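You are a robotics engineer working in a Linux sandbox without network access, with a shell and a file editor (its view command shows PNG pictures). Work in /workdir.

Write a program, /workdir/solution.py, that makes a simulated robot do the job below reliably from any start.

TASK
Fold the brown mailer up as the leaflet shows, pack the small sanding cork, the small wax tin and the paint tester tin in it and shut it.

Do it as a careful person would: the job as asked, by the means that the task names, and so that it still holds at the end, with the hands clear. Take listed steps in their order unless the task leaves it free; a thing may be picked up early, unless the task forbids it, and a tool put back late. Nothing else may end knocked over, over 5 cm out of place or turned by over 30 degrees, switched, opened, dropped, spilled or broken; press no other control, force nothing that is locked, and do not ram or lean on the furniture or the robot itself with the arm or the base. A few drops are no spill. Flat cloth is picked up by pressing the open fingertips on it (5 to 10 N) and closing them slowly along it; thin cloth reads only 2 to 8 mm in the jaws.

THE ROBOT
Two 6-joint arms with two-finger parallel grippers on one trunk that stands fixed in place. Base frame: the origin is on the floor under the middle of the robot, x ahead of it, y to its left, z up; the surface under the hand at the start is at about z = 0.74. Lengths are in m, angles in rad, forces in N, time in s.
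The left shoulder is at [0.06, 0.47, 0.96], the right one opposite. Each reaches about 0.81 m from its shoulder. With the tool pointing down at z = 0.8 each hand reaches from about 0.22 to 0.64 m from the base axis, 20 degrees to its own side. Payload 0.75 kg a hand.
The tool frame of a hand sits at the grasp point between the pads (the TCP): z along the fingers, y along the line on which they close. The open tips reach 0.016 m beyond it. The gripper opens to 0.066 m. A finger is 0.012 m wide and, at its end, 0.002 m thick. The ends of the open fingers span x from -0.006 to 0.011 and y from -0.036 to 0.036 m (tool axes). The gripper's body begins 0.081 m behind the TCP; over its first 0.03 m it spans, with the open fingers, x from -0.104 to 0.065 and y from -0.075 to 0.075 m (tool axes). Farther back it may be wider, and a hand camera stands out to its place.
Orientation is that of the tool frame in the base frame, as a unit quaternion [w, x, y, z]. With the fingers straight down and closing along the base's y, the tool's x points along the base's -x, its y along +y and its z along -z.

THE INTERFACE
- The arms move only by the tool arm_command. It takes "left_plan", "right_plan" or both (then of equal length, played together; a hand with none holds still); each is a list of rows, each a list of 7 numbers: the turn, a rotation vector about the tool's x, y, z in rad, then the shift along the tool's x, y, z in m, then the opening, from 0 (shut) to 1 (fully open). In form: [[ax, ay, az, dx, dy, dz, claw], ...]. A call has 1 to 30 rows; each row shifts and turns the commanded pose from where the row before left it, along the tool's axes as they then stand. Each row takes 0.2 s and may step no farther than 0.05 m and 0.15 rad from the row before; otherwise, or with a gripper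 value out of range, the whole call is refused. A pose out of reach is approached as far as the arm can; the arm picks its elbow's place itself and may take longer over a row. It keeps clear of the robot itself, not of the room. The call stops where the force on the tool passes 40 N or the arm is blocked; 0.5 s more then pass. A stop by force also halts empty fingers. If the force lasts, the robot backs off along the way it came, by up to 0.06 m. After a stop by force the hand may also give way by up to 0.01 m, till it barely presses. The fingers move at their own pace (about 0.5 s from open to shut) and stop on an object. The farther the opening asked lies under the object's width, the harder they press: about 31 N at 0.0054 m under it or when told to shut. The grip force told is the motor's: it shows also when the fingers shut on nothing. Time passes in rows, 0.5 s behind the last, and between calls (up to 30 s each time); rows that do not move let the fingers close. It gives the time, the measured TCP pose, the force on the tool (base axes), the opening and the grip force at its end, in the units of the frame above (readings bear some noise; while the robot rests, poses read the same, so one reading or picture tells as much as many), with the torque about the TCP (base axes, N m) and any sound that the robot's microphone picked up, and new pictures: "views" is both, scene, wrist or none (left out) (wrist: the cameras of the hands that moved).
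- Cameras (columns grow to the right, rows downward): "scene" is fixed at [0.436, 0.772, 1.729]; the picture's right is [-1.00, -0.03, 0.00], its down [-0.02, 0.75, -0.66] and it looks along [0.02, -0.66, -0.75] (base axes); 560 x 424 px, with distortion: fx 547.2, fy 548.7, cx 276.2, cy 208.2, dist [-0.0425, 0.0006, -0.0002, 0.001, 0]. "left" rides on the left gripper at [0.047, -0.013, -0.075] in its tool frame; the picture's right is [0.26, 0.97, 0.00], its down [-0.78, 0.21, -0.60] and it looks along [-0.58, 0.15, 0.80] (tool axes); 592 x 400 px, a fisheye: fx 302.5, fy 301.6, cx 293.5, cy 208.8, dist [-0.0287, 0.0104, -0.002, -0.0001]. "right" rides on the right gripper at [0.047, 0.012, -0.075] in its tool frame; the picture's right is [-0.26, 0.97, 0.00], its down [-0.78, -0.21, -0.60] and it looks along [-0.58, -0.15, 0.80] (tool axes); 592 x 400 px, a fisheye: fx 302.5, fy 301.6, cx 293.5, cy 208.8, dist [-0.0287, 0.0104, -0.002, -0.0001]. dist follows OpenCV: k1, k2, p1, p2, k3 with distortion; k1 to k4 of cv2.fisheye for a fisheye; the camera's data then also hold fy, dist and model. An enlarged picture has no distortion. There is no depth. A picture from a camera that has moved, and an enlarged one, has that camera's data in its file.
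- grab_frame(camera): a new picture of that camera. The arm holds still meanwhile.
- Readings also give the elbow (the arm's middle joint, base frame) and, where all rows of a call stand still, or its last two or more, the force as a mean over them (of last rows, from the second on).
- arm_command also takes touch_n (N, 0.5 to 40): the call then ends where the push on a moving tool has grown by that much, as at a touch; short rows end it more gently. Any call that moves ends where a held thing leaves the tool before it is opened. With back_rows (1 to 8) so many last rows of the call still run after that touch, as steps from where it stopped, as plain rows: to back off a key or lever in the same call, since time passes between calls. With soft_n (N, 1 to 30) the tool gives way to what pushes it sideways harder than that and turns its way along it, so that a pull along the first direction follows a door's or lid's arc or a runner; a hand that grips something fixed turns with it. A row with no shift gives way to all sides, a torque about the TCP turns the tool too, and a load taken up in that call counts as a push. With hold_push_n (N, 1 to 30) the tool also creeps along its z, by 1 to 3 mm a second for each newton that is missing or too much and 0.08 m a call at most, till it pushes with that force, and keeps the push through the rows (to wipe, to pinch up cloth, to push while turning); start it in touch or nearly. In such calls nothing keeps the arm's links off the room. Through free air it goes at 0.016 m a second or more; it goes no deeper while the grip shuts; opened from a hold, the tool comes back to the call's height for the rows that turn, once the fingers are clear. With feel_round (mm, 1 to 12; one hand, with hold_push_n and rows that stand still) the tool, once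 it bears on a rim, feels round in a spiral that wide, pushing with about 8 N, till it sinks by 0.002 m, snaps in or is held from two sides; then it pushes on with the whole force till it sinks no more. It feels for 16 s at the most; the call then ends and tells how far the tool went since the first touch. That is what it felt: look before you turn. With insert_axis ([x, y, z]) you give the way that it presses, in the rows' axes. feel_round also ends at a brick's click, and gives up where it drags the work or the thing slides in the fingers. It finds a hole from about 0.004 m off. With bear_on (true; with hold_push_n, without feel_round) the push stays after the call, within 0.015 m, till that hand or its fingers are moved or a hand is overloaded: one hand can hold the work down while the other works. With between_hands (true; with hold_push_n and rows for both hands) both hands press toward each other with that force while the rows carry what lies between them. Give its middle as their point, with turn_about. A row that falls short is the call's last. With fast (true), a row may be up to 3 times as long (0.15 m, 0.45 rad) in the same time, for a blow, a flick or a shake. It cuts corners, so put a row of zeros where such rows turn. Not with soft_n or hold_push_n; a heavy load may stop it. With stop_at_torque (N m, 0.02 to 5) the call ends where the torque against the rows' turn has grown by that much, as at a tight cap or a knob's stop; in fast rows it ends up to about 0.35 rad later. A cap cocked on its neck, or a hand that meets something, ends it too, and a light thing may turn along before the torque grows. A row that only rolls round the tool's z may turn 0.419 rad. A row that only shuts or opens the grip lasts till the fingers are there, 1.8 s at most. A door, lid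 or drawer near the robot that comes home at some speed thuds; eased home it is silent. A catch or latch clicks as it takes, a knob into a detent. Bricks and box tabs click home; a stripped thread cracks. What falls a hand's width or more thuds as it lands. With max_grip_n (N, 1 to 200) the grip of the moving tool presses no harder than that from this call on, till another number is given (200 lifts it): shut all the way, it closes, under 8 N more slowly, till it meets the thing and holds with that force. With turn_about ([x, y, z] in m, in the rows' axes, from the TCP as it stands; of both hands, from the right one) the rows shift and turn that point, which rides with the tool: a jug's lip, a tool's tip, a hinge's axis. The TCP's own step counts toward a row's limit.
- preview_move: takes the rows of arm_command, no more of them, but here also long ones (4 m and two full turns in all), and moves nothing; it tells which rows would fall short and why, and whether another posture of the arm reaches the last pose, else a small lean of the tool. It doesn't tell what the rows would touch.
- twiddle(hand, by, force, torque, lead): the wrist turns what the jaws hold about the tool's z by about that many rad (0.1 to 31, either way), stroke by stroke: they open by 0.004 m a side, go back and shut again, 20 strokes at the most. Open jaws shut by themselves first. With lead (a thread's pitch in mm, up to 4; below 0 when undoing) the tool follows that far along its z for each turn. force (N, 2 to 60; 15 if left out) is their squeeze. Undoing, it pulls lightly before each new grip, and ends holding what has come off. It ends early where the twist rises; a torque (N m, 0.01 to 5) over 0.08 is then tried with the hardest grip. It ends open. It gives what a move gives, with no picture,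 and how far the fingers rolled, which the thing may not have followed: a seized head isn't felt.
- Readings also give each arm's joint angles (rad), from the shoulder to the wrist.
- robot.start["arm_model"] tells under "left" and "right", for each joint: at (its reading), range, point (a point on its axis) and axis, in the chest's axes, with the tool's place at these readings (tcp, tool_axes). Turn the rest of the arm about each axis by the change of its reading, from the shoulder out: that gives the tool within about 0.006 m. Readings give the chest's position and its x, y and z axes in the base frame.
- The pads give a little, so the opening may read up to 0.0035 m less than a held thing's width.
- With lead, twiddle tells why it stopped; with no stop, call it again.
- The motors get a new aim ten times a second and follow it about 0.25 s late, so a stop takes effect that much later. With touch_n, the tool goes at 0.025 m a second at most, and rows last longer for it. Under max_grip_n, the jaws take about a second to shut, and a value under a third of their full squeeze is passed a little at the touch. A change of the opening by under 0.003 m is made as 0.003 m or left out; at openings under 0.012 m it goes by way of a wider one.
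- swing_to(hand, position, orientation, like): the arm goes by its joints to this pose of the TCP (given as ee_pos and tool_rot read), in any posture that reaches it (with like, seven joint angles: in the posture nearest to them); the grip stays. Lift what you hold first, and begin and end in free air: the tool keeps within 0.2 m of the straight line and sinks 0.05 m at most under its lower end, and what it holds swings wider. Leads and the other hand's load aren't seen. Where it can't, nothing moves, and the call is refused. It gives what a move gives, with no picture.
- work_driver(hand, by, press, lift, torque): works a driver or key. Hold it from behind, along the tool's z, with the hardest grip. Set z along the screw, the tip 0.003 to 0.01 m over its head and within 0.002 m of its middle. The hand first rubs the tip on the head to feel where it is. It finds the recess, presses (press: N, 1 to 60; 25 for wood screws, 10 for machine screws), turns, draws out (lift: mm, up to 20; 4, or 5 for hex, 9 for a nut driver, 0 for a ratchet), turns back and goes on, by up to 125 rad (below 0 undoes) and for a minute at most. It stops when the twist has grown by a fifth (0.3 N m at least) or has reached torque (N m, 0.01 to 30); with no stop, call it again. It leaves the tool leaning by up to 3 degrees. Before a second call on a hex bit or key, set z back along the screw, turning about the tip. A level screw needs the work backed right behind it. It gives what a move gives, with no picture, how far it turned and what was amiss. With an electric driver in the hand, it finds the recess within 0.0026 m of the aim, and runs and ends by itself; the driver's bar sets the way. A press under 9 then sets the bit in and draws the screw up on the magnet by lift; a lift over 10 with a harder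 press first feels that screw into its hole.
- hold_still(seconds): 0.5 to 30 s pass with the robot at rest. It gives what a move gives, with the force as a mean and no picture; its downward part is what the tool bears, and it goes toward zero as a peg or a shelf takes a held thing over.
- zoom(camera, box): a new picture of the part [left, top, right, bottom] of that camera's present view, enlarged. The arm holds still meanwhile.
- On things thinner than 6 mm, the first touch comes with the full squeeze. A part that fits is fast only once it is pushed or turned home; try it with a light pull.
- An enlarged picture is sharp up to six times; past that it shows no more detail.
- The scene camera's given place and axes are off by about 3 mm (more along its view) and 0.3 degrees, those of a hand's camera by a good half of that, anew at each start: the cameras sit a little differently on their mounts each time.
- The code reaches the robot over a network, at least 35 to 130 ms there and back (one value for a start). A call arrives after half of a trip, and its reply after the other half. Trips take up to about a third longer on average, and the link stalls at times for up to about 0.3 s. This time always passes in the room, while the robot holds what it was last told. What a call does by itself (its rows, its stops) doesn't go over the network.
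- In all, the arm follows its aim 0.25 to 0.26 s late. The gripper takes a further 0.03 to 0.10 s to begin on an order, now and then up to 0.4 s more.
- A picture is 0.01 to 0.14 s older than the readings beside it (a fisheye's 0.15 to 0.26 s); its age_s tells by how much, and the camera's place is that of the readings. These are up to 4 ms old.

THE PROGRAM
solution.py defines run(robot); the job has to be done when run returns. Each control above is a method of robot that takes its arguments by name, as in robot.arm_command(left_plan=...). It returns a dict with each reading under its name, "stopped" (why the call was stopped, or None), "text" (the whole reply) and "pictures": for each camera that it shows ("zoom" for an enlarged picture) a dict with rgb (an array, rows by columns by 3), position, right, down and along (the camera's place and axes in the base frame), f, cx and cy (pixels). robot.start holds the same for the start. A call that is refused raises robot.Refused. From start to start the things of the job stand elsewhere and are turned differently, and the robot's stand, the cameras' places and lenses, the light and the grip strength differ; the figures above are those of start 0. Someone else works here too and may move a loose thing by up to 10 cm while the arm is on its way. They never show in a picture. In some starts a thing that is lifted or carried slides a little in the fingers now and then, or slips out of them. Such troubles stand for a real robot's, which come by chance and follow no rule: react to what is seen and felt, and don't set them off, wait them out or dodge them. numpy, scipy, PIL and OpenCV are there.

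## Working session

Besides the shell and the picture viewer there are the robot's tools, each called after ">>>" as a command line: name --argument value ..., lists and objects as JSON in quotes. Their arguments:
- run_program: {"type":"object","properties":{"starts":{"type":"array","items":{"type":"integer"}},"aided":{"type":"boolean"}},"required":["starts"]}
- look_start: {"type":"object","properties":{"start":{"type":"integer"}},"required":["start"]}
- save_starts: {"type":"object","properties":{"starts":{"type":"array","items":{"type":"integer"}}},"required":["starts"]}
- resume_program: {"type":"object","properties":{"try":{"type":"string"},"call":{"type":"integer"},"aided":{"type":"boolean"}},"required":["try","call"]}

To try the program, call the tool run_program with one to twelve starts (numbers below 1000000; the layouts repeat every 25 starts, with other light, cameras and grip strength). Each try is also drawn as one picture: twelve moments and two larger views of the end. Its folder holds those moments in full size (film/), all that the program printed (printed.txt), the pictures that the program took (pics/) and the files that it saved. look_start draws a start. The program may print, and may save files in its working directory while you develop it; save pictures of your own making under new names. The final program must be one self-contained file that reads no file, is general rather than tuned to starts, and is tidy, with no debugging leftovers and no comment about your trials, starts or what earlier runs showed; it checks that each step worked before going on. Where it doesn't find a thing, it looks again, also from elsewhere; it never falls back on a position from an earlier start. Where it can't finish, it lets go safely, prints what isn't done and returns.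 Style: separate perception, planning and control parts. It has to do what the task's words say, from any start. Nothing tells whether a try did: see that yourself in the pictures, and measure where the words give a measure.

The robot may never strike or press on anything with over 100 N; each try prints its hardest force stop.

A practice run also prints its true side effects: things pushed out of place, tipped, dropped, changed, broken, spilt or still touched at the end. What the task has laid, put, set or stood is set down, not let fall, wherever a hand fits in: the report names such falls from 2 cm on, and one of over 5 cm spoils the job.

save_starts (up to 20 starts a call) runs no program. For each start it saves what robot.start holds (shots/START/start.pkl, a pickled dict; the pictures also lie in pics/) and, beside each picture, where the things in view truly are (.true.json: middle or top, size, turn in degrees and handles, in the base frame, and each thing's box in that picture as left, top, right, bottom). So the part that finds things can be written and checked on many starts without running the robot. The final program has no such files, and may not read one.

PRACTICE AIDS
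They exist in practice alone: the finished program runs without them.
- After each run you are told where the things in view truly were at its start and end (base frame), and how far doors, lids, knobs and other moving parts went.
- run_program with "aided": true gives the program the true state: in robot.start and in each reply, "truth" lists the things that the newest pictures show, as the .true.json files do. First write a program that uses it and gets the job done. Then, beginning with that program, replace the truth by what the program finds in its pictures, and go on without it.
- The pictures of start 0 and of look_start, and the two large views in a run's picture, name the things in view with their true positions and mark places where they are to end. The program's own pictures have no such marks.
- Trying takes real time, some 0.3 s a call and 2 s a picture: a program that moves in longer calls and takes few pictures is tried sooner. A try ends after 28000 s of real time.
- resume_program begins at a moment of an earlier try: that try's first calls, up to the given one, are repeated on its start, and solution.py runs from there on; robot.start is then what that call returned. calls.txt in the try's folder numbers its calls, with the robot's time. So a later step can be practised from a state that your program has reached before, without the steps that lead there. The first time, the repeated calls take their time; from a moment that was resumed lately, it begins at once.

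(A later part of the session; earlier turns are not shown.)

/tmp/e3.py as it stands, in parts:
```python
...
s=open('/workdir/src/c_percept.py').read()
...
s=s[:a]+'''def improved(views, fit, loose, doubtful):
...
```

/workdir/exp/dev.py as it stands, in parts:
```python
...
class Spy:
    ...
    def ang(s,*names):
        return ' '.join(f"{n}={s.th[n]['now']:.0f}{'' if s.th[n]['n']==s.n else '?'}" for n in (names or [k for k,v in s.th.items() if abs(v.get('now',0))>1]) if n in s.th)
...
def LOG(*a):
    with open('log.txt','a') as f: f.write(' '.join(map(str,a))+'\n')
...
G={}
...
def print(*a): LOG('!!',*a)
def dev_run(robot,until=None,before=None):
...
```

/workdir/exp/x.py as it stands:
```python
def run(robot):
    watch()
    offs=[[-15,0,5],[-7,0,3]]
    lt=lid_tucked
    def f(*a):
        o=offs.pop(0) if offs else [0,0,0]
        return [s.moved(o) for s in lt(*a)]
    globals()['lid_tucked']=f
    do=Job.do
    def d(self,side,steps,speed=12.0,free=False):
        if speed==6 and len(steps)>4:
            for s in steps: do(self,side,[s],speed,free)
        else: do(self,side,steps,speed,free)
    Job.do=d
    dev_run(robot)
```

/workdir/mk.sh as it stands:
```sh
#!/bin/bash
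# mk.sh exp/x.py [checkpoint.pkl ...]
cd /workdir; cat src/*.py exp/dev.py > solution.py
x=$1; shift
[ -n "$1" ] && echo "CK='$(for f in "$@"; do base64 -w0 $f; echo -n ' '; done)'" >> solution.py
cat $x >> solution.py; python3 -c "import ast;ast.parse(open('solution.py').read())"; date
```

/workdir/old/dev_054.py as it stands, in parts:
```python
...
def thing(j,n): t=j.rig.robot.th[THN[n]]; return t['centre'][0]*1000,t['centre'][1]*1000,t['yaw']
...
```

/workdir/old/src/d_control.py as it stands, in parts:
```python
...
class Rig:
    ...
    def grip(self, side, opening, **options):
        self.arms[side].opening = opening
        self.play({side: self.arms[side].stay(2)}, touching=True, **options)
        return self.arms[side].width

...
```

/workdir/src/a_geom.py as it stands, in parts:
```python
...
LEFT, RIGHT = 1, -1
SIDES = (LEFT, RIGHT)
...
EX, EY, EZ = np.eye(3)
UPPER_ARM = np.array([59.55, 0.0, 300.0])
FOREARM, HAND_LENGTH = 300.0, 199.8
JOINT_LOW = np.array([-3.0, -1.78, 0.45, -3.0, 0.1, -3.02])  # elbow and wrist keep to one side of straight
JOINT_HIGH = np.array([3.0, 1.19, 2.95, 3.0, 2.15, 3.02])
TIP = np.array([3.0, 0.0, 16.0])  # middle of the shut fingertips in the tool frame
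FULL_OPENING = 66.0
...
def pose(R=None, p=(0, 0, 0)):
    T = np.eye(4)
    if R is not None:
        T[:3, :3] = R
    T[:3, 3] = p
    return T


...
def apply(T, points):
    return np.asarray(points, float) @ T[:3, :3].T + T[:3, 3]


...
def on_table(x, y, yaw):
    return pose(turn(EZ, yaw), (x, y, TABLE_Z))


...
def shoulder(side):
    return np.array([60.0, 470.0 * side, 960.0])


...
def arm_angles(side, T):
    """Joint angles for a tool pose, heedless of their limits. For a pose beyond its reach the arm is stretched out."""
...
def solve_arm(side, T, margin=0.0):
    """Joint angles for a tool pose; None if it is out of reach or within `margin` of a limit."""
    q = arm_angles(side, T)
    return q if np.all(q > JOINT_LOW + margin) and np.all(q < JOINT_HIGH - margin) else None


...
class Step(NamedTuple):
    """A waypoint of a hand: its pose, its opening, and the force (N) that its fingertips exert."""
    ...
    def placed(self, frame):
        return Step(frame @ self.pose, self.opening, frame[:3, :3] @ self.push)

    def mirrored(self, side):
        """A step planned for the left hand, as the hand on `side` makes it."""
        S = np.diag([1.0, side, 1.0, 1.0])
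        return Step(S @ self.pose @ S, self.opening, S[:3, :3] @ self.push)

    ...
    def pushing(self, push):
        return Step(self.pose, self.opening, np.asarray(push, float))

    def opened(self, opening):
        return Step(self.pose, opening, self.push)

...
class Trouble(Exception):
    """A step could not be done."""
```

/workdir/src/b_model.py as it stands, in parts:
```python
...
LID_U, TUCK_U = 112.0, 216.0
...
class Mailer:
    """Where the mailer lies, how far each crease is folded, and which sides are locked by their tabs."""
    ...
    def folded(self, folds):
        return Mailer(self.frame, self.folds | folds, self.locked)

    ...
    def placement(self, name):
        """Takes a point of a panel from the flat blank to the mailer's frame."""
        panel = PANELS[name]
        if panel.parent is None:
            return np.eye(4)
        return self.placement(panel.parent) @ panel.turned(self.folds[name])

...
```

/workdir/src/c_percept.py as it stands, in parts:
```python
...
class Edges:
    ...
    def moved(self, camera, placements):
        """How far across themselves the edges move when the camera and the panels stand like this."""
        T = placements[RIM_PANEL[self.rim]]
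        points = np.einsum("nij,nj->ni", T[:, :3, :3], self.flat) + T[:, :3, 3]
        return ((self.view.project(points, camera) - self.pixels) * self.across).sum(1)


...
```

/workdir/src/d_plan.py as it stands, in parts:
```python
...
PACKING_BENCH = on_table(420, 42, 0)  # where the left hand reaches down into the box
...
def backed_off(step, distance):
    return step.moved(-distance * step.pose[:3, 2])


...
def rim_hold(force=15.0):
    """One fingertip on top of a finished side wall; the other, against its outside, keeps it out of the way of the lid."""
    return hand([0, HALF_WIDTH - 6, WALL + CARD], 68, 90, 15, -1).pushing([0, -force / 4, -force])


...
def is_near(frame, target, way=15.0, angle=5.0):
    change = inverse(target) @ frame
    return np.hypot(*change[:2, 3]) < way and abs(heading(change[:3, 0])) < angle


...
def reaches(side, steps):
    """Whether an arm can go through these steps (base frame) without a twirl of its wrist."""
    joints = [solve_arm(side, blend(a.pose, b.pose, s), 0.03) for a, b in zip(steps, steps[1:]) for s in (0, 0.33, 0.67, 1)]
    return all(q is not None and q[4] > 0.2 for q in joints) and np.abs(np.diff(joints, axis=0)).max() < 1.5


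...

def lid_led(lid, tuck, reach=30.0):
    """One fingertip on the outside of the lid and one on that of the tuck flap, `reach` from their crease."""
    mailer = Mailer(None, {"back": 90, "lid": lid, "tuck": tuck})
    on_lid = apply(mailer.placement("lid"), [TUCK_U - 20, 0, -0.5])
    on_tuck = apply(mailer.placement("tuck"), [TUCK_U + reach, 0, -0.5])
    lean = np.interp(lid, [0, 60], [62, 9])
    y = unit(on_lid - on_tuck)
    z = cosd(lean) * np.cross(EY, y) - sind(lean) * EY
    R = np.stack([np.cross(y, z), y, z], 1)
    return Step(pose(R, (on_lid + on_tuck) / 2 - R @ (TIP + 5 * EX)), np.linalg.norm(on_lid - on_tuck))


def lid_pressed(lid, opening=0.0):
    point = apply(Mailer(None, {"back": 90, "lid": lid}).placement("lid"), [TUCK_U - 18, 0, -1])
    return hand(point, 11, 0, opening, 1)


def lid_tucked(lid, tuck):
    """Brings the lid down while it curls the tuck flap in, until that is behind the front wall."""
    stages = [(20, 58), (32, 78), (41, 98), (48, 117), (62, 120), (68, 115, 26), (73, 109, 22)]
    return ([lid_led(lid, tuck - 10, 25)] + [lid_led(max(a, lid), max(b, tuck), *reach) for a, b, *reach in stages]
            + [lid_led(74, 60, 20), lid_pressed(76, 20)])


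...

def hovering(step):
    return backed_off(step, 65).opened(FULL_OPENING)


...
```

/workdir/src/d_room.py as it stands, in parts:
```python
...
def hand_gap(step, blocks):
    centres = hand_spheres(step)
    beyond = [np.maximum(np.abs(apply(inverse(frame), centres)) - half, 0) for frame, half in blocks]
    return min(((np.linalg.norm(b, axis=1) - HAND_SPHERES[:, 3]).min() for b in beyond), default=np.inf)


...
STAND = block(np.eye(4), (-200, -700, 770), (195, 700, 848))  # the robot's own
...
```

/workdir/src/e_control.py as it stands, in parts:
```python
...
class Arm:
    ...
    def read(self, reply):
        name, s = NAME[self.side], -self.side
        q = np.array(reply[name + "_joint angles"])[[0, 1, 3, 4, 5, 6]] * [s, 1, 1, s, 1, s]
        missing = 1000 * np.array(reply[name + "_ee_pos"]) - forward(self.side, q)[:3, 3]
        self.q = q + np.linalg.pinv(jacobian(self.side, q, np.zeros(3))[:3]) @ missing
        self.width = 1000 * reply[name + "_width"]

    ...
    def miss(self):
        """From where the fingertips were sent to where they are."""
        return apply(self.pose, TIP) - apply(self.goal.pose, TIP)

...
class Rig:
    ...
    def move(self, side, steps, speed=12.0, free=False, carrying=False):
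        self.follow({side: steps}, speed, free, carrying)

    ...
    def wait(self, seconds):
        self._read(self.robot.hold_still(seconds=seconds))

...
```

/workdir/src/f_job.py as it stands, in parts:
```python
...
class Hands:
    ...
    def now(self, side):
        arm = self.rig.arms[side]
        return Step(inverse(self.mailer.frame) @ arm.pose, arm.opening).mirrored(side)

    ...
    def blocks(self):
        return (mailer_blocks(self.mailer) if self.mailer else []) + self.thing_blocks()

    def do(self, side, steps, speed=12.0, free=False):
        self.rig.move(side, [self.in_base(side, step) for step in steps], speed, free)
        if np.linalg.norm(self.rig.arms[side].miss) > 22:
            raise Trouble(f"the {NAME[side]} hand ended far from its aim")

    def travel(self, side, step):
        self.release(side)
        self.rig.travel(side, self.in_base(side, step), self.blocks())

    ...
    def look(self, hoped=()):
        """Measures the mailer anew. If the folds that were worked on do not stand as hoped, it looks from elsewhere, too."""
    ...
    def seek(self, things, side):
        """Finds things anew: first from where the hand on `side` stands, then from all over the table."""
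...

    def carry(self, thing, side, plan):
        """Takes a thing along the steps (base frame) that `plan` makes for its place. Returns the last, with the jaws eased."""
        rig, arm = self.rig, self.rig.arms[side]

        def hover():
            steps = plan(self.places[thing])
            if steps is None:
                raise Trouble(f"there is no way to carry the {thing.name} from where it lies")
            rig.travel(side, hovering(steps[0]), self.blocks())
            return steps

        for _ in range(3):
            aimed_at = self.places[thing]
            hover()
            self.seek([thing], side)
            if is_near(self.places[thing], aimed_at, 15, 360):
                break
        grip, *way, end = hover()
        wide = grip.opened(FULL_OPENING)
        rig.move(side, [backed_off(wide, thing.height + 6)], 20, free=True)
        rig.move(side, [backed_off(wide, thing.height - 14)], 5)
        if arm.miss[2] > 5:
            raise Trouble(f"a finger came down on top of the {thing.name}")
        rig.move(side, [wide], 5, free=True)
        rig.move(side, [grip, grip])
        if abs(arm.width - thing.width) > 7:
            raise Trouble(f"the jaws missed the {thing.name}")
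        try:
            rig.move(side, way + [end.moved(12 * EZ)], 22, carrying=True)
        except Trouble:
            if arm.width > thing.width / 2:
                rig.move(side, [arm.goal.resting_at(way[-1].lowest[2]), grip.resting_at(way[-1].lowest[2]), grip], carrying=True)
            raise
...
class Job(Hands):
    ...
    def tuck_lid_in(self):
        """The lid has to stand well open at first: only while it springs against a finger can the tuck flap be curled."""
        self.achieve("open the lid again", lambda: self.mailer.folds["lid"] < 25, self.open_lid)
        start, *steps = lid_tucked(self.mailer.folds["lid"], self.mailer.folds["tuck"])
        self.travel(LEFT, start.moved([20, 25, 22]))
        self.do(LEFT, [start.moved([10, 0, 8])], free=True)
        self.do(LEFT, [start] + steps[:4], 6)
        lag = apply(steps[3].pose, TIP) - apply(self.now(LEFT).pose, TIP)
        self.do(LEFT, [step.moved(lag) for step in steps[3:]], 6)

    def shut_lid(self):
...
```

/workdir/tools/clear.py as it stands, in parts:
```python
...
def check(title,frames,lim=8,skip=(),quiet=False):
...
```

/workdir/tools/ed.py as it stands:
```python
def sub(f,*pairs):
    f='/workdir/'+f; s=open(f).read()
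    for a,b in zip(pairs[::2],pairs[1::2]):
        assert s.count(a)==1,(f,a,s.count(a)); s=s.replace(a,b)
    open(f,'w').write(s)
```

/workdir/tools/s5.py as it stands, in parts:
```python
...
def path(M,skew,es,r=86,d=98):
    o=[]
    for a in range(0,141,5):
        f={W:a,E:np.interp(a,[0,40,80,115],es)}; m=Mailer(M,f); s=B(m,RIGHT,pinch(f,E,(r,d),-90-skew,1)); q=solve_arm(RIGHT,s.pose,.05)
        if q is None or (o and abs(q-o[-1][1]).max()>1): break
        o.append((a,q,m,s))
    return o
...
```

```bash
cd /workdir; python3 - <<'E'
import sys; sys.path.insert(0,'tools')
from ed import sub
sub('src/d_plan.py',
"def lid_led(lid, tuck, reach=30.0):","def lid_led(lid, tuck, reach):",
'[TUCK_U - 20, 0, -0.5])','[TUCK_U - 12 - reach / 3, 0, -0.5])',
"    stages = [(20, 58), (32, 78), (41, 98), (48, 117), (62, 120), (68, 115, 26), (73, 109, 22)]\n",
"    stages = [(22, 56, 40), (34, 76, 39), (42, 98, 38), (49, 116, 37), (62, 119, 35), (68, 115, 30), (73, 109, 23)]\n",
"    return ([lid_led(lid, tuck - 10, 25)] + [lid_led(max(a, lid), max(b, tuck), *reach) for a, b, *reach in stages]",
"    return ([lid_led(lid, tuck - 10, 38)] + [lid_led(max(a, lid), max(b, tuck), reach) for a, b, reach in stages]")
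E
cat > /tmp/lo.py <<'E'
exec(open('/workdir/tools/clear.py').read())
for fr in (PACKING_BENCH,on_table(435,30,-5),on_table(408,50,5),on_table(407,35,-5),on_table(430,52,5)):
  for lid0,tuck in ((0,52),(7,44)):
    m=Mailer(fr,{('wing',RIGHT):93,('wing',LEFT):93,'lid':lid0,'tuck':tuck},SIDES)
    st=lid_tucked(lid0,tuck)
    allst=[st[0].moved([20,25,22])]+st
    q=np.array([arm_angles(LEFT,s.placed(fr).pose) for s in allst])
    print(lid0,tuck,reaches(LEFT,[s.placed(fr) for s in allst]),np.minimum(q-JOINT_LOW,JOINT_HIGH-q).min(0).round(2).tolist(),q[:,4].min().round(2),[round(s.opening) for s in st],min(hand_gap(s.placed(fr),[STAND]) for s in st).round())
    A=[(lid0,tuck),(22,56),(34,76),(42,98),(49,116),(62,119),(68,115),(73,109),(74,102),(76,101)]
    frames=[(m.folded({'lid':l,'tuck':t}),{LEFT:s.placed(fr),RIGHT:rim_hold().mirrored(RIGHT).placed(fr)}) for (l,t),s in zip(A,st)]
    w,Q=check('',frames,lim=9,quiet=True); print('   ',{k:(round(v[0]),v[1]) for k,v in w.items() if k[0][0]=='L'})
E
python3 /tmp/lo.py
```

```text
0 52 True [1.83, 0.21, 0.49, 1.61, 0.31, 1.89] 0.41 [60, 60, 53, 45, 37, 34, 32, 28, 35, 20] 52.0
    {('Ltip+', 'lid'): (-1, 9), ('Ltip-', 'tuck'): (-1, 1), ('Lfing-', 'tuck'): (7, 1), ('Ltip+', 'tuck'): (8, 4), ('Lfing+', 'lid'): (6, 5), ('Lfing+', 'tuck'): (7, 5), ('Ltip-', 'front'): (8, 7), ('Ltip-', 'lid'): (3, 9), ('Lfing-', 'lid'): (7, 9)}
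7 44 True [1.83, 0.19, 0.4, 1.7, 0.31, 1.89] 0.41 [61, 60, 53, 45, 37, 34, 32, 28, 35, 20] 52.0
    {('Ltip+', 'lid'): (-1, 9), ('Ltip-', 'tuck'): (-1, 1), ('Lfing-', 'tuck'): (7, 1), ('Ltip+', 'tuck'): (8, 4), ('Lfing+', 'lid'): (6, 5), ('Lfing+', 'tuck'): (7, 5), ('Ltip-', 'front'): (8, 7), ('Ltip-', 'lid'): (3, 9), ('Lfing-', 'lid'): (7, 9)}
0 52 False [1.87, -0.1, -0.13, 1.64, 0.27, 1.85] 0.37 [60, 60, 53, 45, 37, 34, 32, 28, 35, 20] 68.0
    {('L', 'UNREACH'): (-99, 0), ('Ltip+', 'lid'): (-1, 9), ('Ltip-', 'tuck'): (-1, 1), ('Lfing-', 'tuck'): (7, 1), ('Ltip+', 'tuck'): (8, 4), ('Lfing+', 'lid'): (6, 5), ('Lfing+', 'tuck'): (7, 5), ('Ltip-', 'front'): (8, 7), ('Ltip-', 'lid'): (3, 9), ('Lfing-', 'lid'): (7, 9)}
7 44 False [1.87, -0.14, -0.25, 1.67, 0.27, 1.85] 0.37 [61, 60, 53, 45, 37, 34, 32, 28, 35, 20] 68.0
    {('L', 'UNREACH'): (-99, 0), ('Ltip+', 'lid'): (-1, 9), ('Ltip-', 'tuck'): (-1, 1), ('Lfing-', 'tuck'): (7, 1), ('Ltip+', 'tuck'): (8, 4), ('Lfing+', 'lid'): (6, 5), ('Lfing+', 'tuck'): (7, 5), ('Ltip-', 'front'): (8, 7), ('Ltip-', 'lid'): (3, 9), ('Lfing-', 'lid'): (7, 9)}
0 52 True [1.79, 0.33, 0.78, 1.56, 0.38, 1.93] 0.48 [60, 60, 53, 45, 37, 34, 32, 28, 35, 20] 40.0
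    {('Ltip+', 'lid'): (-1, 9), ('Ltip-', 'tuck'): (-1, 1), ('Lfing-', 'tuck'): (7, 1), ('Ltip+', 'tuck'): (8, 4), ('Lfing+', 'lid'): (6, 5), ('Lfing+', 'tuck'): (7, 5), ('Ltip-', 'front'): (8, 7), ('Ltip-', 'lid'): (3, 9), ('Lfing-', 'lid'): (7, 9)}
7 44 True [1.79, 0.32, 0.7, 1.66, 0.38, 1.93] 0.48 [61, 60, 53, 45, 37, 34, 32, 28, 35, 20] 40.0
    {('Ltip+', 'lid'): (-1, 9), ('Ltip-', 'tuck'): (-1, 1), ('Lfing-', 'tuck'): (7, 1), ('Ltip+', 'tuck'): (8, 4), ('Lfing+', 'lid'): (6, 5), ('Lfing+', 'tuck'): (7, 5), ('Ltip-', 'front'): (8, 7), ('Ltip-', 'lid'): (3, 9), ('Lfing-', 'lid'): (7, 9)}
0 52 True [1.81, 0.15, 0.36, 1.64, 0.26, 1.83] 0.36 [60, 60, 53, 45, 37, 34, 32, 28, 35, 20] 40.0
    {('Ltip+', 'lid'): (-1, 9), ('Ltip-', 'tuck'): (-1, 1), ('Lfing-', 'tuck'): (7, 1), ('Ltip+', 'tuck'): (8, 4), ('Lfing+', 'lid'): (6, 5), ('Lfing+', 'tuck'): (7, 5), ('Ltip-', 'front'): (8, 7), ('Ltip-', 'lid'): (3, 9), ('Lfing-', 'lid'): (7, 9)}
7 44 True [1.81, 0.11, 0.26, 1.64, 0.26, 1.83] 0.36 [61, 60, 53, 45, 37, 34, 32, 28, 35, 20] 40.0
    {('Ltip+', 'lid'): (-1, 9), ('Ltip-', 'tuck'): (-1, 1), ('Lfing-', 'tuck'): (7, 1), ('Ltip+', 'tuck'): (8, 4), ('Lfing+', 'lid'): (6, 5), ('Lfing+', 'tuck'): (7, 5), ('Ltip-', 'front'): (8, 7), ('Ltip-', 'lid'): (3, 9), ('Lfing-', 'lid'): (7, 9)}
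0 52 True [1.84, 0.27, 0.63, 1.58, 0.37, 1.94] 0.47 [60, 60, 53, 45, 37, 34, 32, 28, 35, 20] 62.0
    {('Ltip+', 'lid'): (-1, 9), ('Ltip-', 'tuck'): (-1, 1), ('Lfing-', 'tuck'): (7, 1), ('Ltip+', 'tuck'): (8, 4), ('Lfing+', 'lid'): (6, 5), ('Lfing+', 'tuck'): (7, 5), ('Ltip-', 'front'): (8, 7), ('Ltip-', 'lid'): (3, 9), ('Lfing-', 'lid'): (7, 9)}
7 44 True [1.84, 0.25, 0.55, 1.68, 0.37, 1.94] 0.47 [61, 60, 53, 45, 37, 34, 32, 28, 35, 20] 62.0
    {('Ltip+', 'lid'): (-1, 9), ('Ltip-', 'tuck'): (-1, 1), ('Lfing-', 'tuck'): (7, 1), ('Ltip+', 'tuck'): (8, 4), ('Lfing+', 'lid'): (6, 5), ('Lfing+', 'tuck'): (7, 5), ('Ltip-', 'front'): (8, 7), ('Ltip-', 'lid'): (3, 9), ('Lfing-', 'lid'): (7, 9)}
```

```bash
cd /workdir; cat > /tmp/lo2.py <<'E'
exec(open('/workdir/tools/clear.py').read())
def slack(s):
    T=s.pose; w=T[:3,3]-HAND_LENGTH*T[:3,2]-shoulder(LEFT); return np.linalg.norm(UPPER_ARM)+FOREARM-np.linalg.norm(w)
print(JOINT_LOW,JOINT_HIGH)
for fr in (PACKING_BENCH,on_table(435,30,-5),on_table(430,28,-10)):
  for lid0,tuck in ((0,52),(7,44),(24,44)):
    st=lid_tucked(lid0,tuck)
    allst=[st[0].moved([20,25,22]),st[0].moved([10,0,8])]+st
    print(lid0,[(round(slack(s.placed(fr))),solve_arm(LEFT,s.placed(fr).pose) is not None) for s in allst[:7]])
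E
python3 /tmp/lo2.py; grep -h "box " runs/07[06]_*/log.txt runs/069*/log.txt runs/068*/log.txt | wc -l; for f in runs/076_*/log.txt runs/069*/log.txt; do awk '/box /{match($0,/box [0-9-]+ [0-9-]+ [0-9]+ yaw [0-9-]+/); b=substr($0,RSTART,RLENGTH)} /shut_lid/{print FILENAME, b; exit}' $f; done
```

```text
[-3.  -1.8  0.5 -3.   0.1 -3. ] [3.  1.2 3.  3.  2.1 3. ]
0 [(42, True), (41, True), (50, True), (66, True), (105, True), (146, True), (173, True)]
7 [(32, True), (31, True), (40, True), (66, True), (105, True), (146, True), (173, True)]
24 [(32, True), (30, True), (39, True), (67, True), (105, True), (146, True), (173, True)]
0 [(1, False), (2, False), (11, False), (33, True), (78, True), (126, True), (161, True)]
7 [(-8, False), (-7, False), (2, False), (33, True), (78, True), (126, True), (161, True)]
24 [(-5, False), (-5, False), (5, True), (35, True), (78, True), (126, True), (161, True)]
0 [(-17, False), (-14, False), (-4, False), (21, True), (72, True), (126, True), (168, True)]
7 [(-25, False), (-22, False), (-13, False), (21, True), (72, True), (126, True), (168, True)]
24 [(-19, False), (-17, False), (-7, False), (24, True), (72, True), (126, True), (168, True)]
1466
runs/076_start211/log.txt box 423 27 741 yaw -92
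runs/076_start214/log.txt box 416 42 741 yaw -91
runs/076_start215/log.txt box 417 34 741 yaw -90
runs/076_start223/log.txt box 426 31 741 yaw -91
runs/069_start125/log.txt box 430 35 742 yaw -88
runs/069_start129/log.txt box 423 29 742 yaw -92
runs/069_start133/log.txt box 421 36 741 yaw -92
runs/069_start134/log.txt box 433 34 742 yaw -91
runs/069_start136/log.txt box 422 33 741 yaw -92
runs/069_start138/log.txt box 424 34 742 yaw -89
runs/069_start144/log.txt box 428 30 742 yaw -92
runs/069_start145/log.txt box 426 25 742 yaw -93
runs/069_start146/log.txt box 425 29 742 yaw -88
runs/069_start147/log.txt box 427 28 742 yaw -91
runs/069_start148/log.txt box 429 32 742 yaw -89
runs/069_start149/log.txt box 416 34 742 yaw -88
```

```bash
cd /workdir; cat > /tmp/lo2.py <<'E'
exec(open('/workdir/tools/clear.py').read())
import inspect
src=open('/workdir/src/d_plan.py').read(); f=src[src.index('def lid_led'):src.index('def lid_pressed')]
def slack(s):
    T=s.pose; w=T[:3,3]-HAND_LENGTH*T[:3,2]-shoulder(LEFT); return np.linalg.norm(UPPER_ARM)+FOREARM-np.linalg.norm(w)
for L in ('[0, 60], [62, 9]','[10, 60], [62, 9]','[10, 55], [68, 9]','[10, 55], [74, 9]','[20, 55], [68, 9]'):
 exec(f.replace('[0, 60], [62, 9]',L)); print(L)
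 for fr in (PACKING_BENCH,on_table(435,28,-8)):
  for lid0,tuck in ((0,52),(7,44),(22,44)):
    st=lid_tucked(lid0,tuck)
    allst=[st[0].moved([20,25,22]),st[0].moved([10,0,8])]+st
    m=Mailer(fr,{('wing',RIGHT):93,('wing',LEFT):93,'lid':lid0,'tuck':tuck},SIDES)
    A=[(lid0,tuck),(22,56),(34,76),(42,98),(49,116),(62,119),(68,115),(73,109),(74,102),(76,101)]
    frames=[(m.folded({'lid':l,'tuck':t}),{LEFT:s.placed(fr),RIGHT:rim_hold().mirrored(RIGHT).placed(fr)}) for (l,t),s in zip(A,st)][:4]
    w,Q=check('',frames,lim=6,quiet=True)
    q=np.array([arm_angles(LEFT,s.placed(fr).pose) for s in allst])
    print('  ',lid0,[round(slack(s.placed(fr))) for s in allst[:5]],np.minimum(q-JOINT_LOW,JOINT_HIGH-q).min(0).round(2).tolist(),{k:(round(v[0]),v[1]) for k,v in w.items() if k[0][0]=='L' and 'tip' not in k[0]})
E
python3 /tmp/lo2.py
```

```text
[0, 60], [62, 9]
   0 [42, 41, 50, 66, 105] [1.83, 0.18, 0.49, 1.61, 0.31, 1.89] {}
   7 [32, 31, 40, 66, 105] [1.83, 0.16, 0.39, 1.7, 0.31, 1.89] {}
   22 [31, 30, 39, 66, 105] [1.83, 0.22, 0.37, 1.72, 0.31, 1.89] {}
   0 [-13, -11, -1, 23, 72] [1.88, -0.2, -0.25, 1.62, 0.24, 1.82] {('L', 'UNREACH'): (-99, 0)}
   7 [-21, -19, -10, 23, 72] [1.88, -0.18, -0.25, 1.62, 0.24, 1.82] {('L', 'UNREACH'): (-99, 0)}
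   22 [-18, -16, -7, 23, 72] [1.88, -0.11, -0.25, 1.62, 0.24, 1.82] {('L', 'UNREACH'): (-99, 0)}
[10, 60], [62, 9]
   0 [42, 41, 50, 85, 117] [1.83, 0.18, 0.49, 1.61, 0.26, 1.78] {('Lfing-', 'tuck'): (6, 1)}
   7 [53, 53, 61, 85, 117] [1.83, 0.24, 0.58, 1.62, 0.26, 1.78] {('Lfing-', 'tuck'): (6, 1)}
   22 [52, 51, 60, 85, 117] [1.83, 0.3, 0.57, 1.72, 0.26, 1.78] {('Lfing-', 'tuck'): (6, 1)}
   0 [-13, -11, -1, 41, 82] [1.88, -0.2, -0.25, 1.62, 0.19, 1.73] {('L', 'UNREACH'): (-99, 0), ('Lfing-', 'tuck'): (6, 1)}
   7 [-1, 1, 11, 41, 82] [1.88, -0.16, -0.25, 1.62, 0.19, 1.73] {('L', 'UNREACH'): (-99, 0), ('Lfing-', 'tuck'): (6, 1)}
   22 [2, 4, 13, 41, 82] [1.88, -0.01, -0.09, 1.62, 0.19, 1.73] {('Lfing-', 'tuck'): (6, 1)}
[10, 55], [68, 9]
   0 [63, 62, 71, 94, 117] [1.83, 0.25, 0.66, 1.52, 0.36, 1.78] {('Lfing-', 'tuck'): (5, 1)}
   7 [74, 73, 82, 94, 117] [1.83, 0.3, 0.74, 1.52, 0.36, 1.78] {('Lfing-', 'tuck'): (5, 1)}
   22 [62, 60, 69, 94, 117] [1.83, 0.33, 0.64, 1.72, 0.36, 1.78] {('Lfing-', 'tuck'): (5, 1)}
   0 [8, 10, 19, 48, 82] [1.88, -0.02, 0.06, 1.59, 0.28, 1.73] {('Lfing-', 'tuck'): (5, 1)}
   7 [20, 22, 31, 48, 82] [1.88, 0.07, 0.26, 1.6, 0.28, 1.73] {('Lfing-', 'tuck'): (5, 1)}
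   22 [11, 12, 22, 48, 82] [1.88, 0.08, 0.12, 1.62, 0.28, 1.73] {('Lfing-', 'tuck'): (5, 1)}
[10, 55], [74, 9]
   0 [83, 82, 91, 106, 124] [1.83, 0.3, 0.8, 1.42, 0.34, 1.69] {('Lfing+', 'lid'): (3, 0), ('Lfing+', 'wingL'): (4, 0), ('Lfing-', 'tuck'): (4, 1)}
   7 [95, 93, 102, 106, 124] [1.83, 0.34, 0.87, 1.41, 0.34, 1.69] {('Lfing+', 'lid'): (3, 0), ('Lfing+', 'wingL'): (3, 0), ('Lfing-', 'tuck'): (4, 1)}
   22 [75, 74, 83, 106, 124] [1.83, 0.36, 0.74, 1.72, 0.34, 1.69] {('Lfing-', 'tuck'): (4, 1)}
   0 [28, 30, 39, 60, 88] [1.88, 0.1, 0.36, 1.51, 0.26, 1.67] {('Lfing+', 'lid'): (3, 0), ('Lfing+', 'wingL'): (4, 0), ('Lfing-', 'tuck'): (4, 1)}
   7 [40, 42, 51, 60, 88] [1.88, 0.16, 0.47, 1.51, 0.26, 1.67] {('Lfing+', 'lid'): (3, 0), ('Lfing+', 'wingL'): (3, 0), ('Lfing-', 'tuck'): (4, 1)}
   22 [24, 26, 35, 60, 88] [1.88, 0.15, 0.31, 1.62, 0.26, 1.67] {('Lfing-', 'tuck'): (4, 1)}
[20, 55], [68, 9]
   0 [63, 62, 71, 127, 136] [1.83, 0.25, 0.66, 1.52, 0.3, 1.52] {('Lfing-', 'tuck'): (3, 1)}
   7 [74, 73, 82, 127, 136] [1.83, 0.3, 0.74, 1.52, 0.3, 1.52] {('Lfing-', 'tuck'): (3, 1)}
   22 [100, 99, 108, 127, 136] [1.83, 0.41, 0.89, 1.59, 0.3, 1.52] {('Lfing-', 'tuck'): (3, 1)}
   0 [8, 10, 19, 80, 98] [1.88, -0.02, 0.06, 1.59, 0.23, 1.56] {('Lfing-', 'tuck'): (3, 1)}
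   7 [20, 22, 31, 80, 98] [1.88, 0.07, 0.26, 1.6, 0.23, 1.56] {('Lfing-', 'tuck'): (3, 1)}
   22 [48, 49, 59, 80, 98] [1.88, 0.24, 0.54, 1.62, 0.23, 1.56] {('Lfing-', 'tuck'): (3, 1)}
```

```bash
cd /workdir; python3 - <<'E'
import sys; sys.path.insert(0,'tools')
from ed import sub
sub('src/d_plan.py',"[0, 60], [62, 9]","[12, 54], [70, 9]")
sub('exp/x.py',"offs=[[-15,0,5],[-7,0,3]]","offs=[[-16,0,5],[-4,0,2]]")
E
./mk.sh exp/x.py runs/076_start215/ck_0680.pkl
```

```text
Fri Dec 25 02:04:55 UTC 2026
```

>>> resume_program --try "076_start215" --call 680 --aided true

```text
start 215: the program ran to its end; ended at 1361 s after 80 calls; force stops 0; side effects: none; picture: runs/079_start215/film.png
truly, at the start (base frame, m): brown mailer middle [0.259, -0.007, 0.741], turned -102.0 degrees; small sanding cork middle [0.466, 0.323, 0.749], turned 36.0 degrees; brown mailer inside top [0.263, -0.008, 0.743], turned -102.0 degrees; small wax tin middle [0.436, 0.17, 0.75], turned -92.0 degrees; paint tester tin middle [0.314, 0.268, 0.753], turned -6.0 degrees; gilt ornament middle [0.505, 0.505, 0.746], turned 0.0 degrees; brown mailer back wall middle [0.34, -0.024, 0.741], turned to -0.0 degrees (shut 90.0, open 0.0); white china knob middle [0.472, 0.589, 0.752], turned -90.0 degrees; brown mailer right back ear middle [0.317, -0.13, 0.741], turned to 0.0 degrees (shut 90.0, open 0.0); brown mailer right outer wall middle [0.235, -0.122, 0.741], turned to -0.0 degrees (shut 90.0, open 0.0); brown mailer left inner wall middle [0.296, 0.17, 0.741], turned to 0.0 degrees (shut 90.0, open 0.0); white china knob middle [0.53, 0.589, 0.752], turned -90.0 degrees; brown mailer front wall middle [0.178, 0.01, 0.741], turned to -0.0 degrees (shut 90.0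, open 0.0); brown mailer right wall top middle [0.228, -0.154, 0.741], turned to 0.0 degrees (shut 90.0, open 0.0); brown mailer lid middle [0.42, -0.041, 0.741], turned to -0.0 degrees (shut 90.0, open 0.0); brown mailer right front ear middle [0.157, -0.097, 0.741], turned to -0.0 degrees (shut 90.0, open 0.0)
truly, at the end (base frame, m): brown mailer left wall top middle [0.427, 0.119, 0.8], turned to 81.3 degrees (shut 90.0, open 0.0); brown mailer left outer wall middle [0.427, 0.122, 0.771], turned to 89.6 degrees (shut 90.0, open 0.0); brown mailer left lid wing middle [0.427, 0.109, 0.776], turned to 94.0 degrees (shut 90.0, open 0.0); brown mailer left inner wall middle [0.427, 0.115, 0.772], turned to 97.9 degrees (shut 90.0, open 0.0); brown mailer right wall top middle [0.413, -0.051, 0.8], turned to 84.5 degrees (shut 90.0, open 0.0); brown mailer right outer wall middle [0.412, -0.054, 0.771], turned to 89.5 degrees (shut 90.0, open 0.0); brown mailer lid middle [0.42, 0.034, 0.797], turned to 91.4 degrees (shut 90.0, open 0.0); brown mailer right inner wall middle [0.413, -0.047, 0.772], turned to 94.8 degrees (shut 90.0, open 0.0); brown mailer front wall middle [0.366, 0.038, 0.77], turned to 89.3 degrees (shut 90.0, open 0.0); brown mailer tuck flap middle [0.369, 0.038, 0.769], turned to 88.1 degrees (shut 90.0, open 0.0); brown mailer back wall middle [0.473, 0.029, 0.771], turned to 91.1 degrees (shut 90.0, open 0.0); leaflet middle [0.706, -0.076, 0.873], turned -81.0 degrees; gilt ornament middle [0.505, 0.505, 0.746], turned 0.0 degrees; white china knob middle [0.472, 0.589, 0.752], turned -90.0 degrees; white china knob middle [0.53, 0.589, 0.752], turned -90.0 degrees
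truly, parts that move: brown mailer back wall turns from 90 (shut) to 0 (open) degrees: -0 at the start, -0 to 91.3 on the way, 91.1 at the end; brown mailer right back ear turns from 90 (shut) to 0 (open) degrees: 0 at the start, 0 to 0 on the way, 0 at the end; brown mailer right outer wall turns from 90 (shut) to 0 (open) degrees: -0 at the start, -0 to 90.4 on the way, 89.5 at the end; brown mailer left inner wall turns from 90 (shut) to 0 (open) degrees: 0 at the start, 0 to 97.9 on the way, 97.9 at the end; brown mailer front wall turns from 90 (shut) to 0 (open) degrees: -0 at the start, -0 to 91.3 on the way, 89.3 at the end; brown mailer right wall top turns from 90 (shut) to 0 (open) degrees: 0 at the start, 0 to 84.5 on the way, 84.5 at the end; brown mailer lid turns from 90 (shut) to 0 (open) degrees: -0 at the start, -11.9 to 91.4 on the way, 91.4 at the end; brown mailer right front ear turns from 90 (shut) to 0 (open) degrees: -0 at the start, -0 to 90.1 on the way, 90 at the end
```

```bash
cd /workdir; cat runs/079_start215/log.txt
```

```text
# 680 shut | t 1184 real 1 front=90 back=89 tuck=52 feL=90 beL=90 oL=90 tL=81 iL=98 wL=94 feR=90 beR=90 oR=90 tR=83 iR=96 wR=93 box 416 33 741 yaw -91 tilt 0
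# 680 shut_lid | t 1184 real 1  
    682 l [ 43  -2 180] m [3 2 1] f [ 0 -1  0] w60 lid=2 
    683 l [ 33  -2 172] m [5 2 0] f [-2  0  1] w60 back=91 lid=6 
    684 l [-12  -3 158] m [8 4 2] f [-2 -1 -1] w60 lid=23 
    685 l [-31  -4 138] m [4 2 2] f [-1  0 -1] w54 lid=36 tuck=59 
    686 l [-36  -4 121] m [1 0 1] f [-2  3  2] w45 lid=45 tuck=73 
    687 l [-37  -5 109] m [-3 -2  1] f [ 1  0 -1] w37 lid=52 tuck=84 
    688 l [-35  -3 108] m [-5 -4  0] f [ 3 -1 -3] w37  
    689 l [-42  -3  90] m [-3 -4  1] f [ 3 -2 -2] w34 lid=63 tuck=90 
    690 l [-46  -3  85] m [-2 -4  0] f [1 0 0] w32 lid=68 tuck=84 
    691 l [-50  -3  81] m [-3 -3  0] f [-1  2  0] w28 lid=72 tuck=71 
    692 l [-58  -3  85] m [ 3 -1  1] f [-1  2  0] w36 tuck=55 
    693 l [-53   2  86] m [ 1 -2  1] f [-1  1  0] w20 lid=74 
    694 l [-33   0  62] m [-2 -3  3] f [  0   0 -10] w0 lid=87 tuck=31 box 418 33 741 yaw -92 tilt 0
    696 l [-20   0 104] m [ 0 -1  0] f [0 0 0] w0 front=91 lid=60 tuck=44 
    697 l [-21  12 196] m [ 0 -1  0] f [0 1 0] w0 lid=54 
    ?? 707 fit [ 2.3 -3.7 -0.4] wL 103/94
# 713 shut_lid | t 1252 real 107  
    716 r [ 0 85 53] m [-1 -1  0] f [ 1 -3 -6] w16  box 418 35 741 yaw -92 tilt 0
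    ?? 721 fit [-0.1 -1.9 -0.5] wL 102/94
    724 l [-61  57 116] m [ 0 -1 -1] f [-2  3  1] w2 lid=56 tuck=41 
    725 l [ 69  57 187] m [-2 -1  2] f [ 1  0 -2] w2 back=89 lid=-11 tuck=39 
    727 l [ 25  57 184] m [ 0 -1  0] f [-1  1  1] w2 lid=6 tuck=41 
    728 l [ 25  56 184] m [ 1 -1 -1] f [-3  3  2] w30 tuck=44 
    ?? 733 fit [ 1.9  0.9 -0.9] tuck 48/44
    736 l [ 34  -2 169] m [ 2  1 -2] f [-2  1  1] w61 lid=8 
    737 l [  0  -3 155] m [2 0 1] f [0 0 0] w61 back=90 lid=22 tuck=52 
    738 l [-19  -4 135] m [ 0 -1  1] f [ 1 -1 -2] w55 lid=39 tuck=59 
    739 l [-24  -4 118] m [-1 -2  2] f [0 1 0] w45 lid=46 tuck=85 
    740 l [-25  -5 106] m [-4 -4  0] f [ 2 -1 -2] w37 lid=53 tuck=103 
    741 l [-22  -1 106] m [-8 -7  0] f [ 4 -1 -2] w37  
    742 l [-29  -1  88] m [-6 -7  3] f [ 3 -1 -3] w34 lid=62 tuck=107 
    743 l [-33  -1  83] m [-5 -7  1] f [ 1  1 -2] w33 lid=66 tuck=104 
    744 l [-37  -1  79] m [-2 -5  2] f [ 1  0 -1] w28 front=89 lid=71 
    745 l [-45  -1  83] m [3 1 1] f [-3  2  0] w34 tuck=102 
    746 l [-40   4  84] m [ 1 -3  3] f [-1  1 -2] w20 lid=72 
    747 l [-33   0  62] m [-1  0 -4] f [-1  1 -5] w0 lid=91 tuck=88 tR=84 iR=95 box 420 34 741 yaw -95 tilt 0
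    ?? 760 fit [-1.5  1.4  0.3] lid 86/91
DONE 760 1360 real 354  
```

```bash
cd /workdir; python3 - <<'E'
import sys; sys.path.insert(0,'tools')
from ed import sub
sub('src/d_plan.py',
'''    """One fingertip on the outside of the lid and one on that of the tuck flap, `reach` from their crease."""''',
'''    """One fingertip on the outside of the lid, and one pushing on that of the tuck flap, `reach` from their crease."""''',
"    return Step(pose(R, (on_lid + on_tuck) / 2 - R @ (TIP + 5 * EX)), np.linalg.norm(on_lid - on_tuck))",
"""    spring = max(tuck - 60, 0) / 20 * mailer.placement("tuck")[:3, 2]
    return Step(pose(R, (on_lid + on_tuck) / 2 - R @ (TIP + 5 * EX)), np.linalg.norm(on_lid - on_tuck), spring)""",
"(49, 116, 37), (62, 119, 35), (68, 115, 30), (73, 109, 23)","(49, 118, 37), (62, 121, 35), (68, 116, 30), (73, 109, 23)")
sub('src/f_job.py','''        self.do(LEFT, [start] + steps[:4], 6)
        lag = apply(steps[3].pose, TIP) - apply(self.now(LEFT).pose, TIP)
        self.do(LEFT, [step.moved(lag) for step in steps[3:]], 6)
''','''        self.do(LEFT, [start] + steps[:4], 6)
        self.do(LEFT, steps[4:], 6)
''')
sub('exp/x.py',"offs=[[-16,0,5],[-4,0,2]]","offs=[[6,0,-2]]","s.moved(o) for","s.moved(o).pushing(s.push) for",
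"for s in steps: do(self,side,[s],speed,free)","for s in (steps[:1],steps[1:]): do(self,side,s,speed,free)",
"    dev_run(robot)","    dev_run(robot); j=G['job']; j.rig.wait(30); j.rig.wait(30); j.look(); LOG(G['R'].ang('lid','tuck flap'))")
E
./mk.sh exp/x.py runs/076_start215/ck_0680.pkl
```

```text
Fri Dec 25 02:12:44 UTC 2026
```

>>> resume_program --try "076_start215" --call 680 --aided true

```text
start 215: the program ran to its end; ended at 1302 s after 26 calls; force stops 0; side effects: none; picture: runs/080_start215/film.png
truly, at the start (base frame, m): brown mailer middle [0.259, -0.007, 0.741], turned -102.0 degrees; small sanding cork middle [0.466, 0.323, 0.749], turned 36.0 degrees; brown mailer inside top [0.263, -0.008, 0.743], turned -102.0 degrees; small wax tin middle [0.436, 0.17, 0.75], turned -92.0 degrees; paint tester tin middle [0.314, 0.268, 0.753], turned -6.0 degrees; gilt ornament middle [0.505, 0.505, 0.746], turned 0.0 degrees; brown mailer back wall middle [0.34, -0.024, 0.741], turned to -0.0 degrees (shut 90.0, open 0.0); white china knob middle [0.472, 0.589, 0.752], turned -90.0 degrees; brown mailer right back ear middle [0.317, -0.13, 0.741], turned to 0.0 degrees (shut 90.0, open 0.0); brown mailer right outer wall middle [0.235, -0.122, 0.741], turned to -0.0 degrees (shut 90.0, open 0.0); brown mailer left inner wall middle [0.296, 0.17, 0.741], turned to 0.0 degrees (shut 90.0, open 0.0); white china knob middle [0.53, 0.589, 0.752], turned -90.0 degrees; brown mailer front wall middle [0.178, 0.01, 0.741], turned to -0.0 degrees (shut 90.0, open 0.0); brown mailer right wall top middle [0.228, -0.154, 0.741], turned to 0.0 degrees (shut 90.0, open 0.0); brown mailer lid middle [0.42, -0.041, 0.741], turned to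 -0.0 degrees (shut 90.0, open 0.0); brown mailer right front ear middle [0.157, -0.097, 0.741], turned to -0.0 degrees (shut 90.0, open 0.0)
truly, at the end (base frame, m): brown mailer left wall top middle [0.425, 0.119, 0.8], turned to 81.3 degrees (shut 90.0, open 0.0); brown mailer left outer wall middle [0.425, 0.122, 0.771], turned to 89.6 degrees (shut 90.0, open 0.0); brown mailer left lid wing middle [0.425, 0.109, 0.776], turned to 94.2 degrees (shut 90.0, open 0.0); brown mailer left inner wall middle [0.425, 0.115, 0.772], turned to 97.9 degrees (shut 90.0, open 0.0); brown mailer right wall top middle [0.415, -0.051, 0.8], turned to 84.1 degrees (shut 90.0, open 0.0); brown mailer lid middle [0.42, 0.034, 0.797], turned to 91.3 degrees (shut 90.0, open 0.0); brown mailer right outer wall middle [0.414, -0.054, 0.771], turned to 89.6 degrees (shut 90.0, open 0.0); brown mailer right inner wall middle [0.415, -0.047, 0.772], turned to 95.2 degrees (shut 90.0, open 0.0); brown mailer right lid wing middle [0.416, -0.042, 0.776], turned to 92.7 degrees (shut 90.0, open 0.0); brown mailer front wall middle [0.366, 0.037, 0.77], turned to 89.3 degrees (shut 90.0, open 0.0); brown mailer tuck flap middle [0.368, 0.037, 0.77], turned to 88.3 degrees (shut 90.0, open 0.0); brown mailer back wall middle [0.473, 0.031, 0.771], turned to 91.1 degrees (shut 90.0, open 0.0); leaflet middle [0.706, -0.076, 0.873], turned -81.0 degrees; gilt ornament middle [0.505, 0.505, 0.746], turned 0.0 degrees; white china knob middle [0.472, 0.589, 0.752], turned -90.0 degrees; white china knob middle [0.53, 0.589, 0.752], turned -90.0 degrees
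truly, parts that move: brown mailer back wall turns from 90 (shut) to 0 (open) degrees: -0 at the start, -0 to 91.3 on the way, 91.1 at the end; brown mailer right back ear turns from 90 (shut) to 0 (open) degrees: 0 at the start, 0 to 0 on the way, 0 at the end; brown mailer right outer wall turns from 90 (shut) to 0 (open) degrees: -0 at the start, -0 to 90.4 on the way, 89.6 at the end; brown mailer left inner wall turns from 90 (shut) to 0 (open) degrees: 0 at the start, 0 to 97.9 on the way, 97.9 at the end; brown mailer front wall turns from 90 (shut) to 0 (open) degrees: -0 at the start, -0 to 89.7 on the way, 89.3 at the end; brown mailer right wall top turns from 90 (shut) to 0 (open) degrees: 0 at the start, 0 to 84.1 on the way, 84.1 at the end; brown mailer lid turns from 90 (shut) to 0 (open) degrees: -0 at the start, -0.9 to 91.4 on the way, 91.3 at the end; brown mailer right front ear turns from 90 (shut) to 0 (open) degrees: -0 at the start, -0 to 90.3 on the way, 89.8 at the end
```

```bash
cd /workdir; cat runs/080_start215/log.txt
```

```text
# 680 shut | t 1184 real 1 front=90 back=89 tuck=52 feL=90 beL=90 oL=90 tL=81 iL=98 wL=94 feR=90 beR=90 oR=90 tR=83 iR=96 wR=93 box 416 33 741 yaw -91 tilt 0
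# 680 shut_lid | t 1184 real 1  
    684 l [-15  -5 102] m [5 1 4] f [ 1  0 -1] w37 back=91 lid=40 tuck=131 
    685 l [-22  -5  84] m [8 1 5] f [ 1  0 -1] w33 lid=52 tuck=137 
    686 l [-34   0  80] m [ 4 -4 10] f [ 0 -2 -8] w28 lid=66 tuck=116 
    687 l [-33   0  62] m [-4 -2 -4] f [-1  3 -2] w0 lid=91 tuck=88 box 420 33 741 yaw -93 tilt 0
    ?? 700 fit [ 2.3 -3.3  0.4] lid 87/91
DONE 700 1237 real 108  
    ?? 706 fit [0.3 0.2 0.5] lid 87/91
lid=91 tuck flap=88
```

```bash
cd /workdir; python3 - <<'E'
import sys; sys.path.insert(0,'tools')
from ed import sub
sub('src/d_plan.py',"max(tuck - 60, 0) / 20","max(tuck - 60, 0) / 30",
"(49, 118, 37), (62, 121, 35), (68, 116, 30)","(49, 116, 37), (62, 119, 35), (68, 115, 30)",
'''def hovering(step):
    return backed_off(step, 65).opened(FULL_OPENING)''','''def hovering(step, height=65.0):
    return backed_off(step, height).opened(FULL_OPENING)''')
sub('src/f_job.py',
'''    def carry(self, thing, side, plan):
        """Takes a thing along the steps (base frame) that `plan` makes for its place. Returns the last, with the jaws eased."""
        rig, arm = self.rig, self.rig.arms[side]

        def hover():
            steps = plan(self.places[thing])
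            if steps is None:
                raise Trouble(f"there is no way to carry the {thing.name} from where it lies")
            rig.travel(side, hovering(steps[0]), self.blocks())
            return steps

        for _ in range(3):
            aimed_at = self.places[thing]
            hover()
            self.seek([thing], side)
            if is_near(self.places[thing], aimed_at, 15, 360):
                break
        grip, *way, end = hover()
        wide = grip.opened(FULL_OPENING)
        rig.move(side, [backed_off(wide, thing.height + 6)], 20, free=True)
        rig.move(side, [backed_off(wide, thing.height - 14)], 5)
        if arm.miss[2] > 5:
            raise Trouble(f"a finger came down on top of the {thing.name}")
        rig.move(side, [wide], 5, free=True)
''','''    def home_in(self, thing, side, plan):
        """Brings the open jaws to just above a thing, and looks on the way whether it still lies there. Returns the plan."""

        def hover(height):
            steps = plan(self.places[thing])
            if steps is None:
                raise Trouble(f"there is no way to carry the {thing.name} from where it lies")
            self.rig.travel(side, hovering(steps[0], height), self.blocks())
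            return steps

        def seen_in_place(height):
            aimed_at = self.places[thing]
            hover(height)
            self.seek([thing], side)
            return is_near(self.places[thing], aimed_at, 15, 360)

        for _ in range(4):
            if seen_in_place(65) and seen_in_place(thing.height + 6):
                return hover(thing.height + 6)
        raise Trouble(f"the {thing.name} is never where it was last seen")

    def carry(self, thing, side, plan):
        """Takes a thing along the steps (base frame) that `plan` makes for its place. Returns the last, with the jaws eased."""
        rig, arm = self.rig, self.rig.arms[side]
        grip, *way, end = self.home_in(thing, side, plan)
        rig.move(side, [hovering(grip, thing.height - 14)], 5)
        if arm.miss[2] > 5:
            raise Trouble(f"a finger came down on top of the {thing.name}")
        rig.move(side, [hovering(grip, 0)], 5, free=True)
''')
E
(python3 tools/dry.py full 12 & python3 tools/dry.py full 14 & python3 tools/dry.py 0 1 2 3 4 5 6 7 8 9 10 11 & python3 tools/dry.py 13 15 16 17 18 19 20 21 22 23 24; wait) 2>&1 | cut -c1-260; nproc
```

```text
13 t256 pics 55 cpu5 [13, 13] wL0>[330 400] pL0>[330 500] sR30>[320  20] sL0>[430 400] drag2
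0 t259 pics 55 cpu5 [13, 13] pL15>[330 400] sL48>[370  20] sL0>[330 500] wL0>[430 400] drag2
15 t228 pics 51 cpu4 [13, 13] sL0>[330 400] pL0>[330 500] wL0>[430 400] drag2
1 t245 pics 52 cpu5 [11, 13] pL0>[330 400] wL0>[330 500] sL0>[430 400] drag2 drag2
12 t970 pics 162 cpu12 [13, 13] sL0>[330 400] pL0>[330 500] wL0>[430 400] drag2 sL16>[427   5] wL5>[411  57] pL27>[448  41] fold_ears/fold_flaps/turn_flap:L jump fold_ears/fold_flaps/turn_flap:R jump fold_walls/stand_wall_up/raise_wall:R jump
14 t993 pics 166 cpu12 [13, 13] wL0>[330 400] pL15>[330 500] sR15>[320  20] sL0>[430 400] drag2 sL16>[427   5] wL5>[411  57] pL27>[448  41] fold_ears/fold_flaps/turn_flap:L jump fold_ears/fold_flaps/turn_flap:R jump fold_walls/stand_wall_up/raise_wall:R jump m
16 t205 pics 48 cpu3 [10, 13] sL0>[330 400] pL0>[330 500] wL0>[430 400] drag2
2 t223 pics 50 cpu2 [12, 13] wL0>[330 400] sL0>[330 500] pL0>[430 400] drag2
17 t224 pics 51 cpu2 [13, 13] wL0>[330 400] pL0>[330 500] sL0>[430 400] drag2
3 t216 pics 49 cpu1 [11, 13] sL0>[330 400] wL0>[330 500] pL30>[430 400] drag2 make_room/set_aside/carry:L q5
18 t257 pics 54 cpu2 [13, 13] sL0>[330 400] pL15>[330 500] wL0>[430 400] drag2 drag2 drag/release/lift_off:L limit make_room/bring_to/drag:L limit
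4 t253 pics 54 cpu2 [13, 13] wL0>[330 400] pL30>[330 500] sL0>[430 400] drag1 drag2
19 t227 pics 51 cpu2 [13, 13] sL0>[330 425] pL0>[330 525] wL0>[430 400] drag2
5 t218 pics 49 cpu2 [11, 13] wL0>[330 400] pL0>[330 500] sL0>[430 400] drag2 calibrate/view_from/travel:L limit make_room/set_aside/carry:L limit
20 t254 pics 54 cpu2 [13, 13] pL0>[330 400] sL0>[330 500] wL0>[430 400] drag2 drag2 drag/release/lift_off:R limit make_room/bring_to/drag:R limit make_room/set_aside/carry:L limit
6 t229 pics 51 cpu2 [13, 13] sL0>[330 400] pL0>[330 500] wL0>[430 400] drag2
7 t217 pics 50 cpu2 [12, 13] wL0>[330 400] sL0>[330 500] pL0>[430 400] drag2
21 t276 pics 56 cpu3 [12, 13] pL0>[330 400] wL0>[330 500] sL0>[430 400] drag2 drag2 drag2
8 t216 pics 50 cpu2 [12, 13] pL0>[330 400] wL0>[330 500] sL0>[430 400] drag1
22 t223 pics 50 cpu2 [12, 13] sL0>[330 400] wL0>[330 500] pL15>[430 400] drag2
9 t250 pics 54 cpu2 [13, 13] sL0>[330 400] wL0>[330 500] pL30>[430 400] drag1 drag2 find_blank/views_from/travel:L limit make_room/set_aside/carry:L limit
23 t272 pics 54 cpu3 [10, 13] wL0>[330 400] pL0>[330 500] sL30>[430 400] drag2 drag2 drag2
10 t209 pics 48 cpu2 [10, 13] wL0>[330 400] pL0>[330 500] sL0>[430 400] drag2
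24 t278 pics 56 cpu3 [12, 13] wL0>[330 400] pL0>[330 500] sL0>[430 400] drag2 drag2 drag2 drag/release/lift_off:L q5 make_room/bring_to/drag:L q5
11 t229 pics 51 cpu2 [13, 13] pL0>[330 400] sL0>[330 500] wL0>[430 400] drag2
2
```

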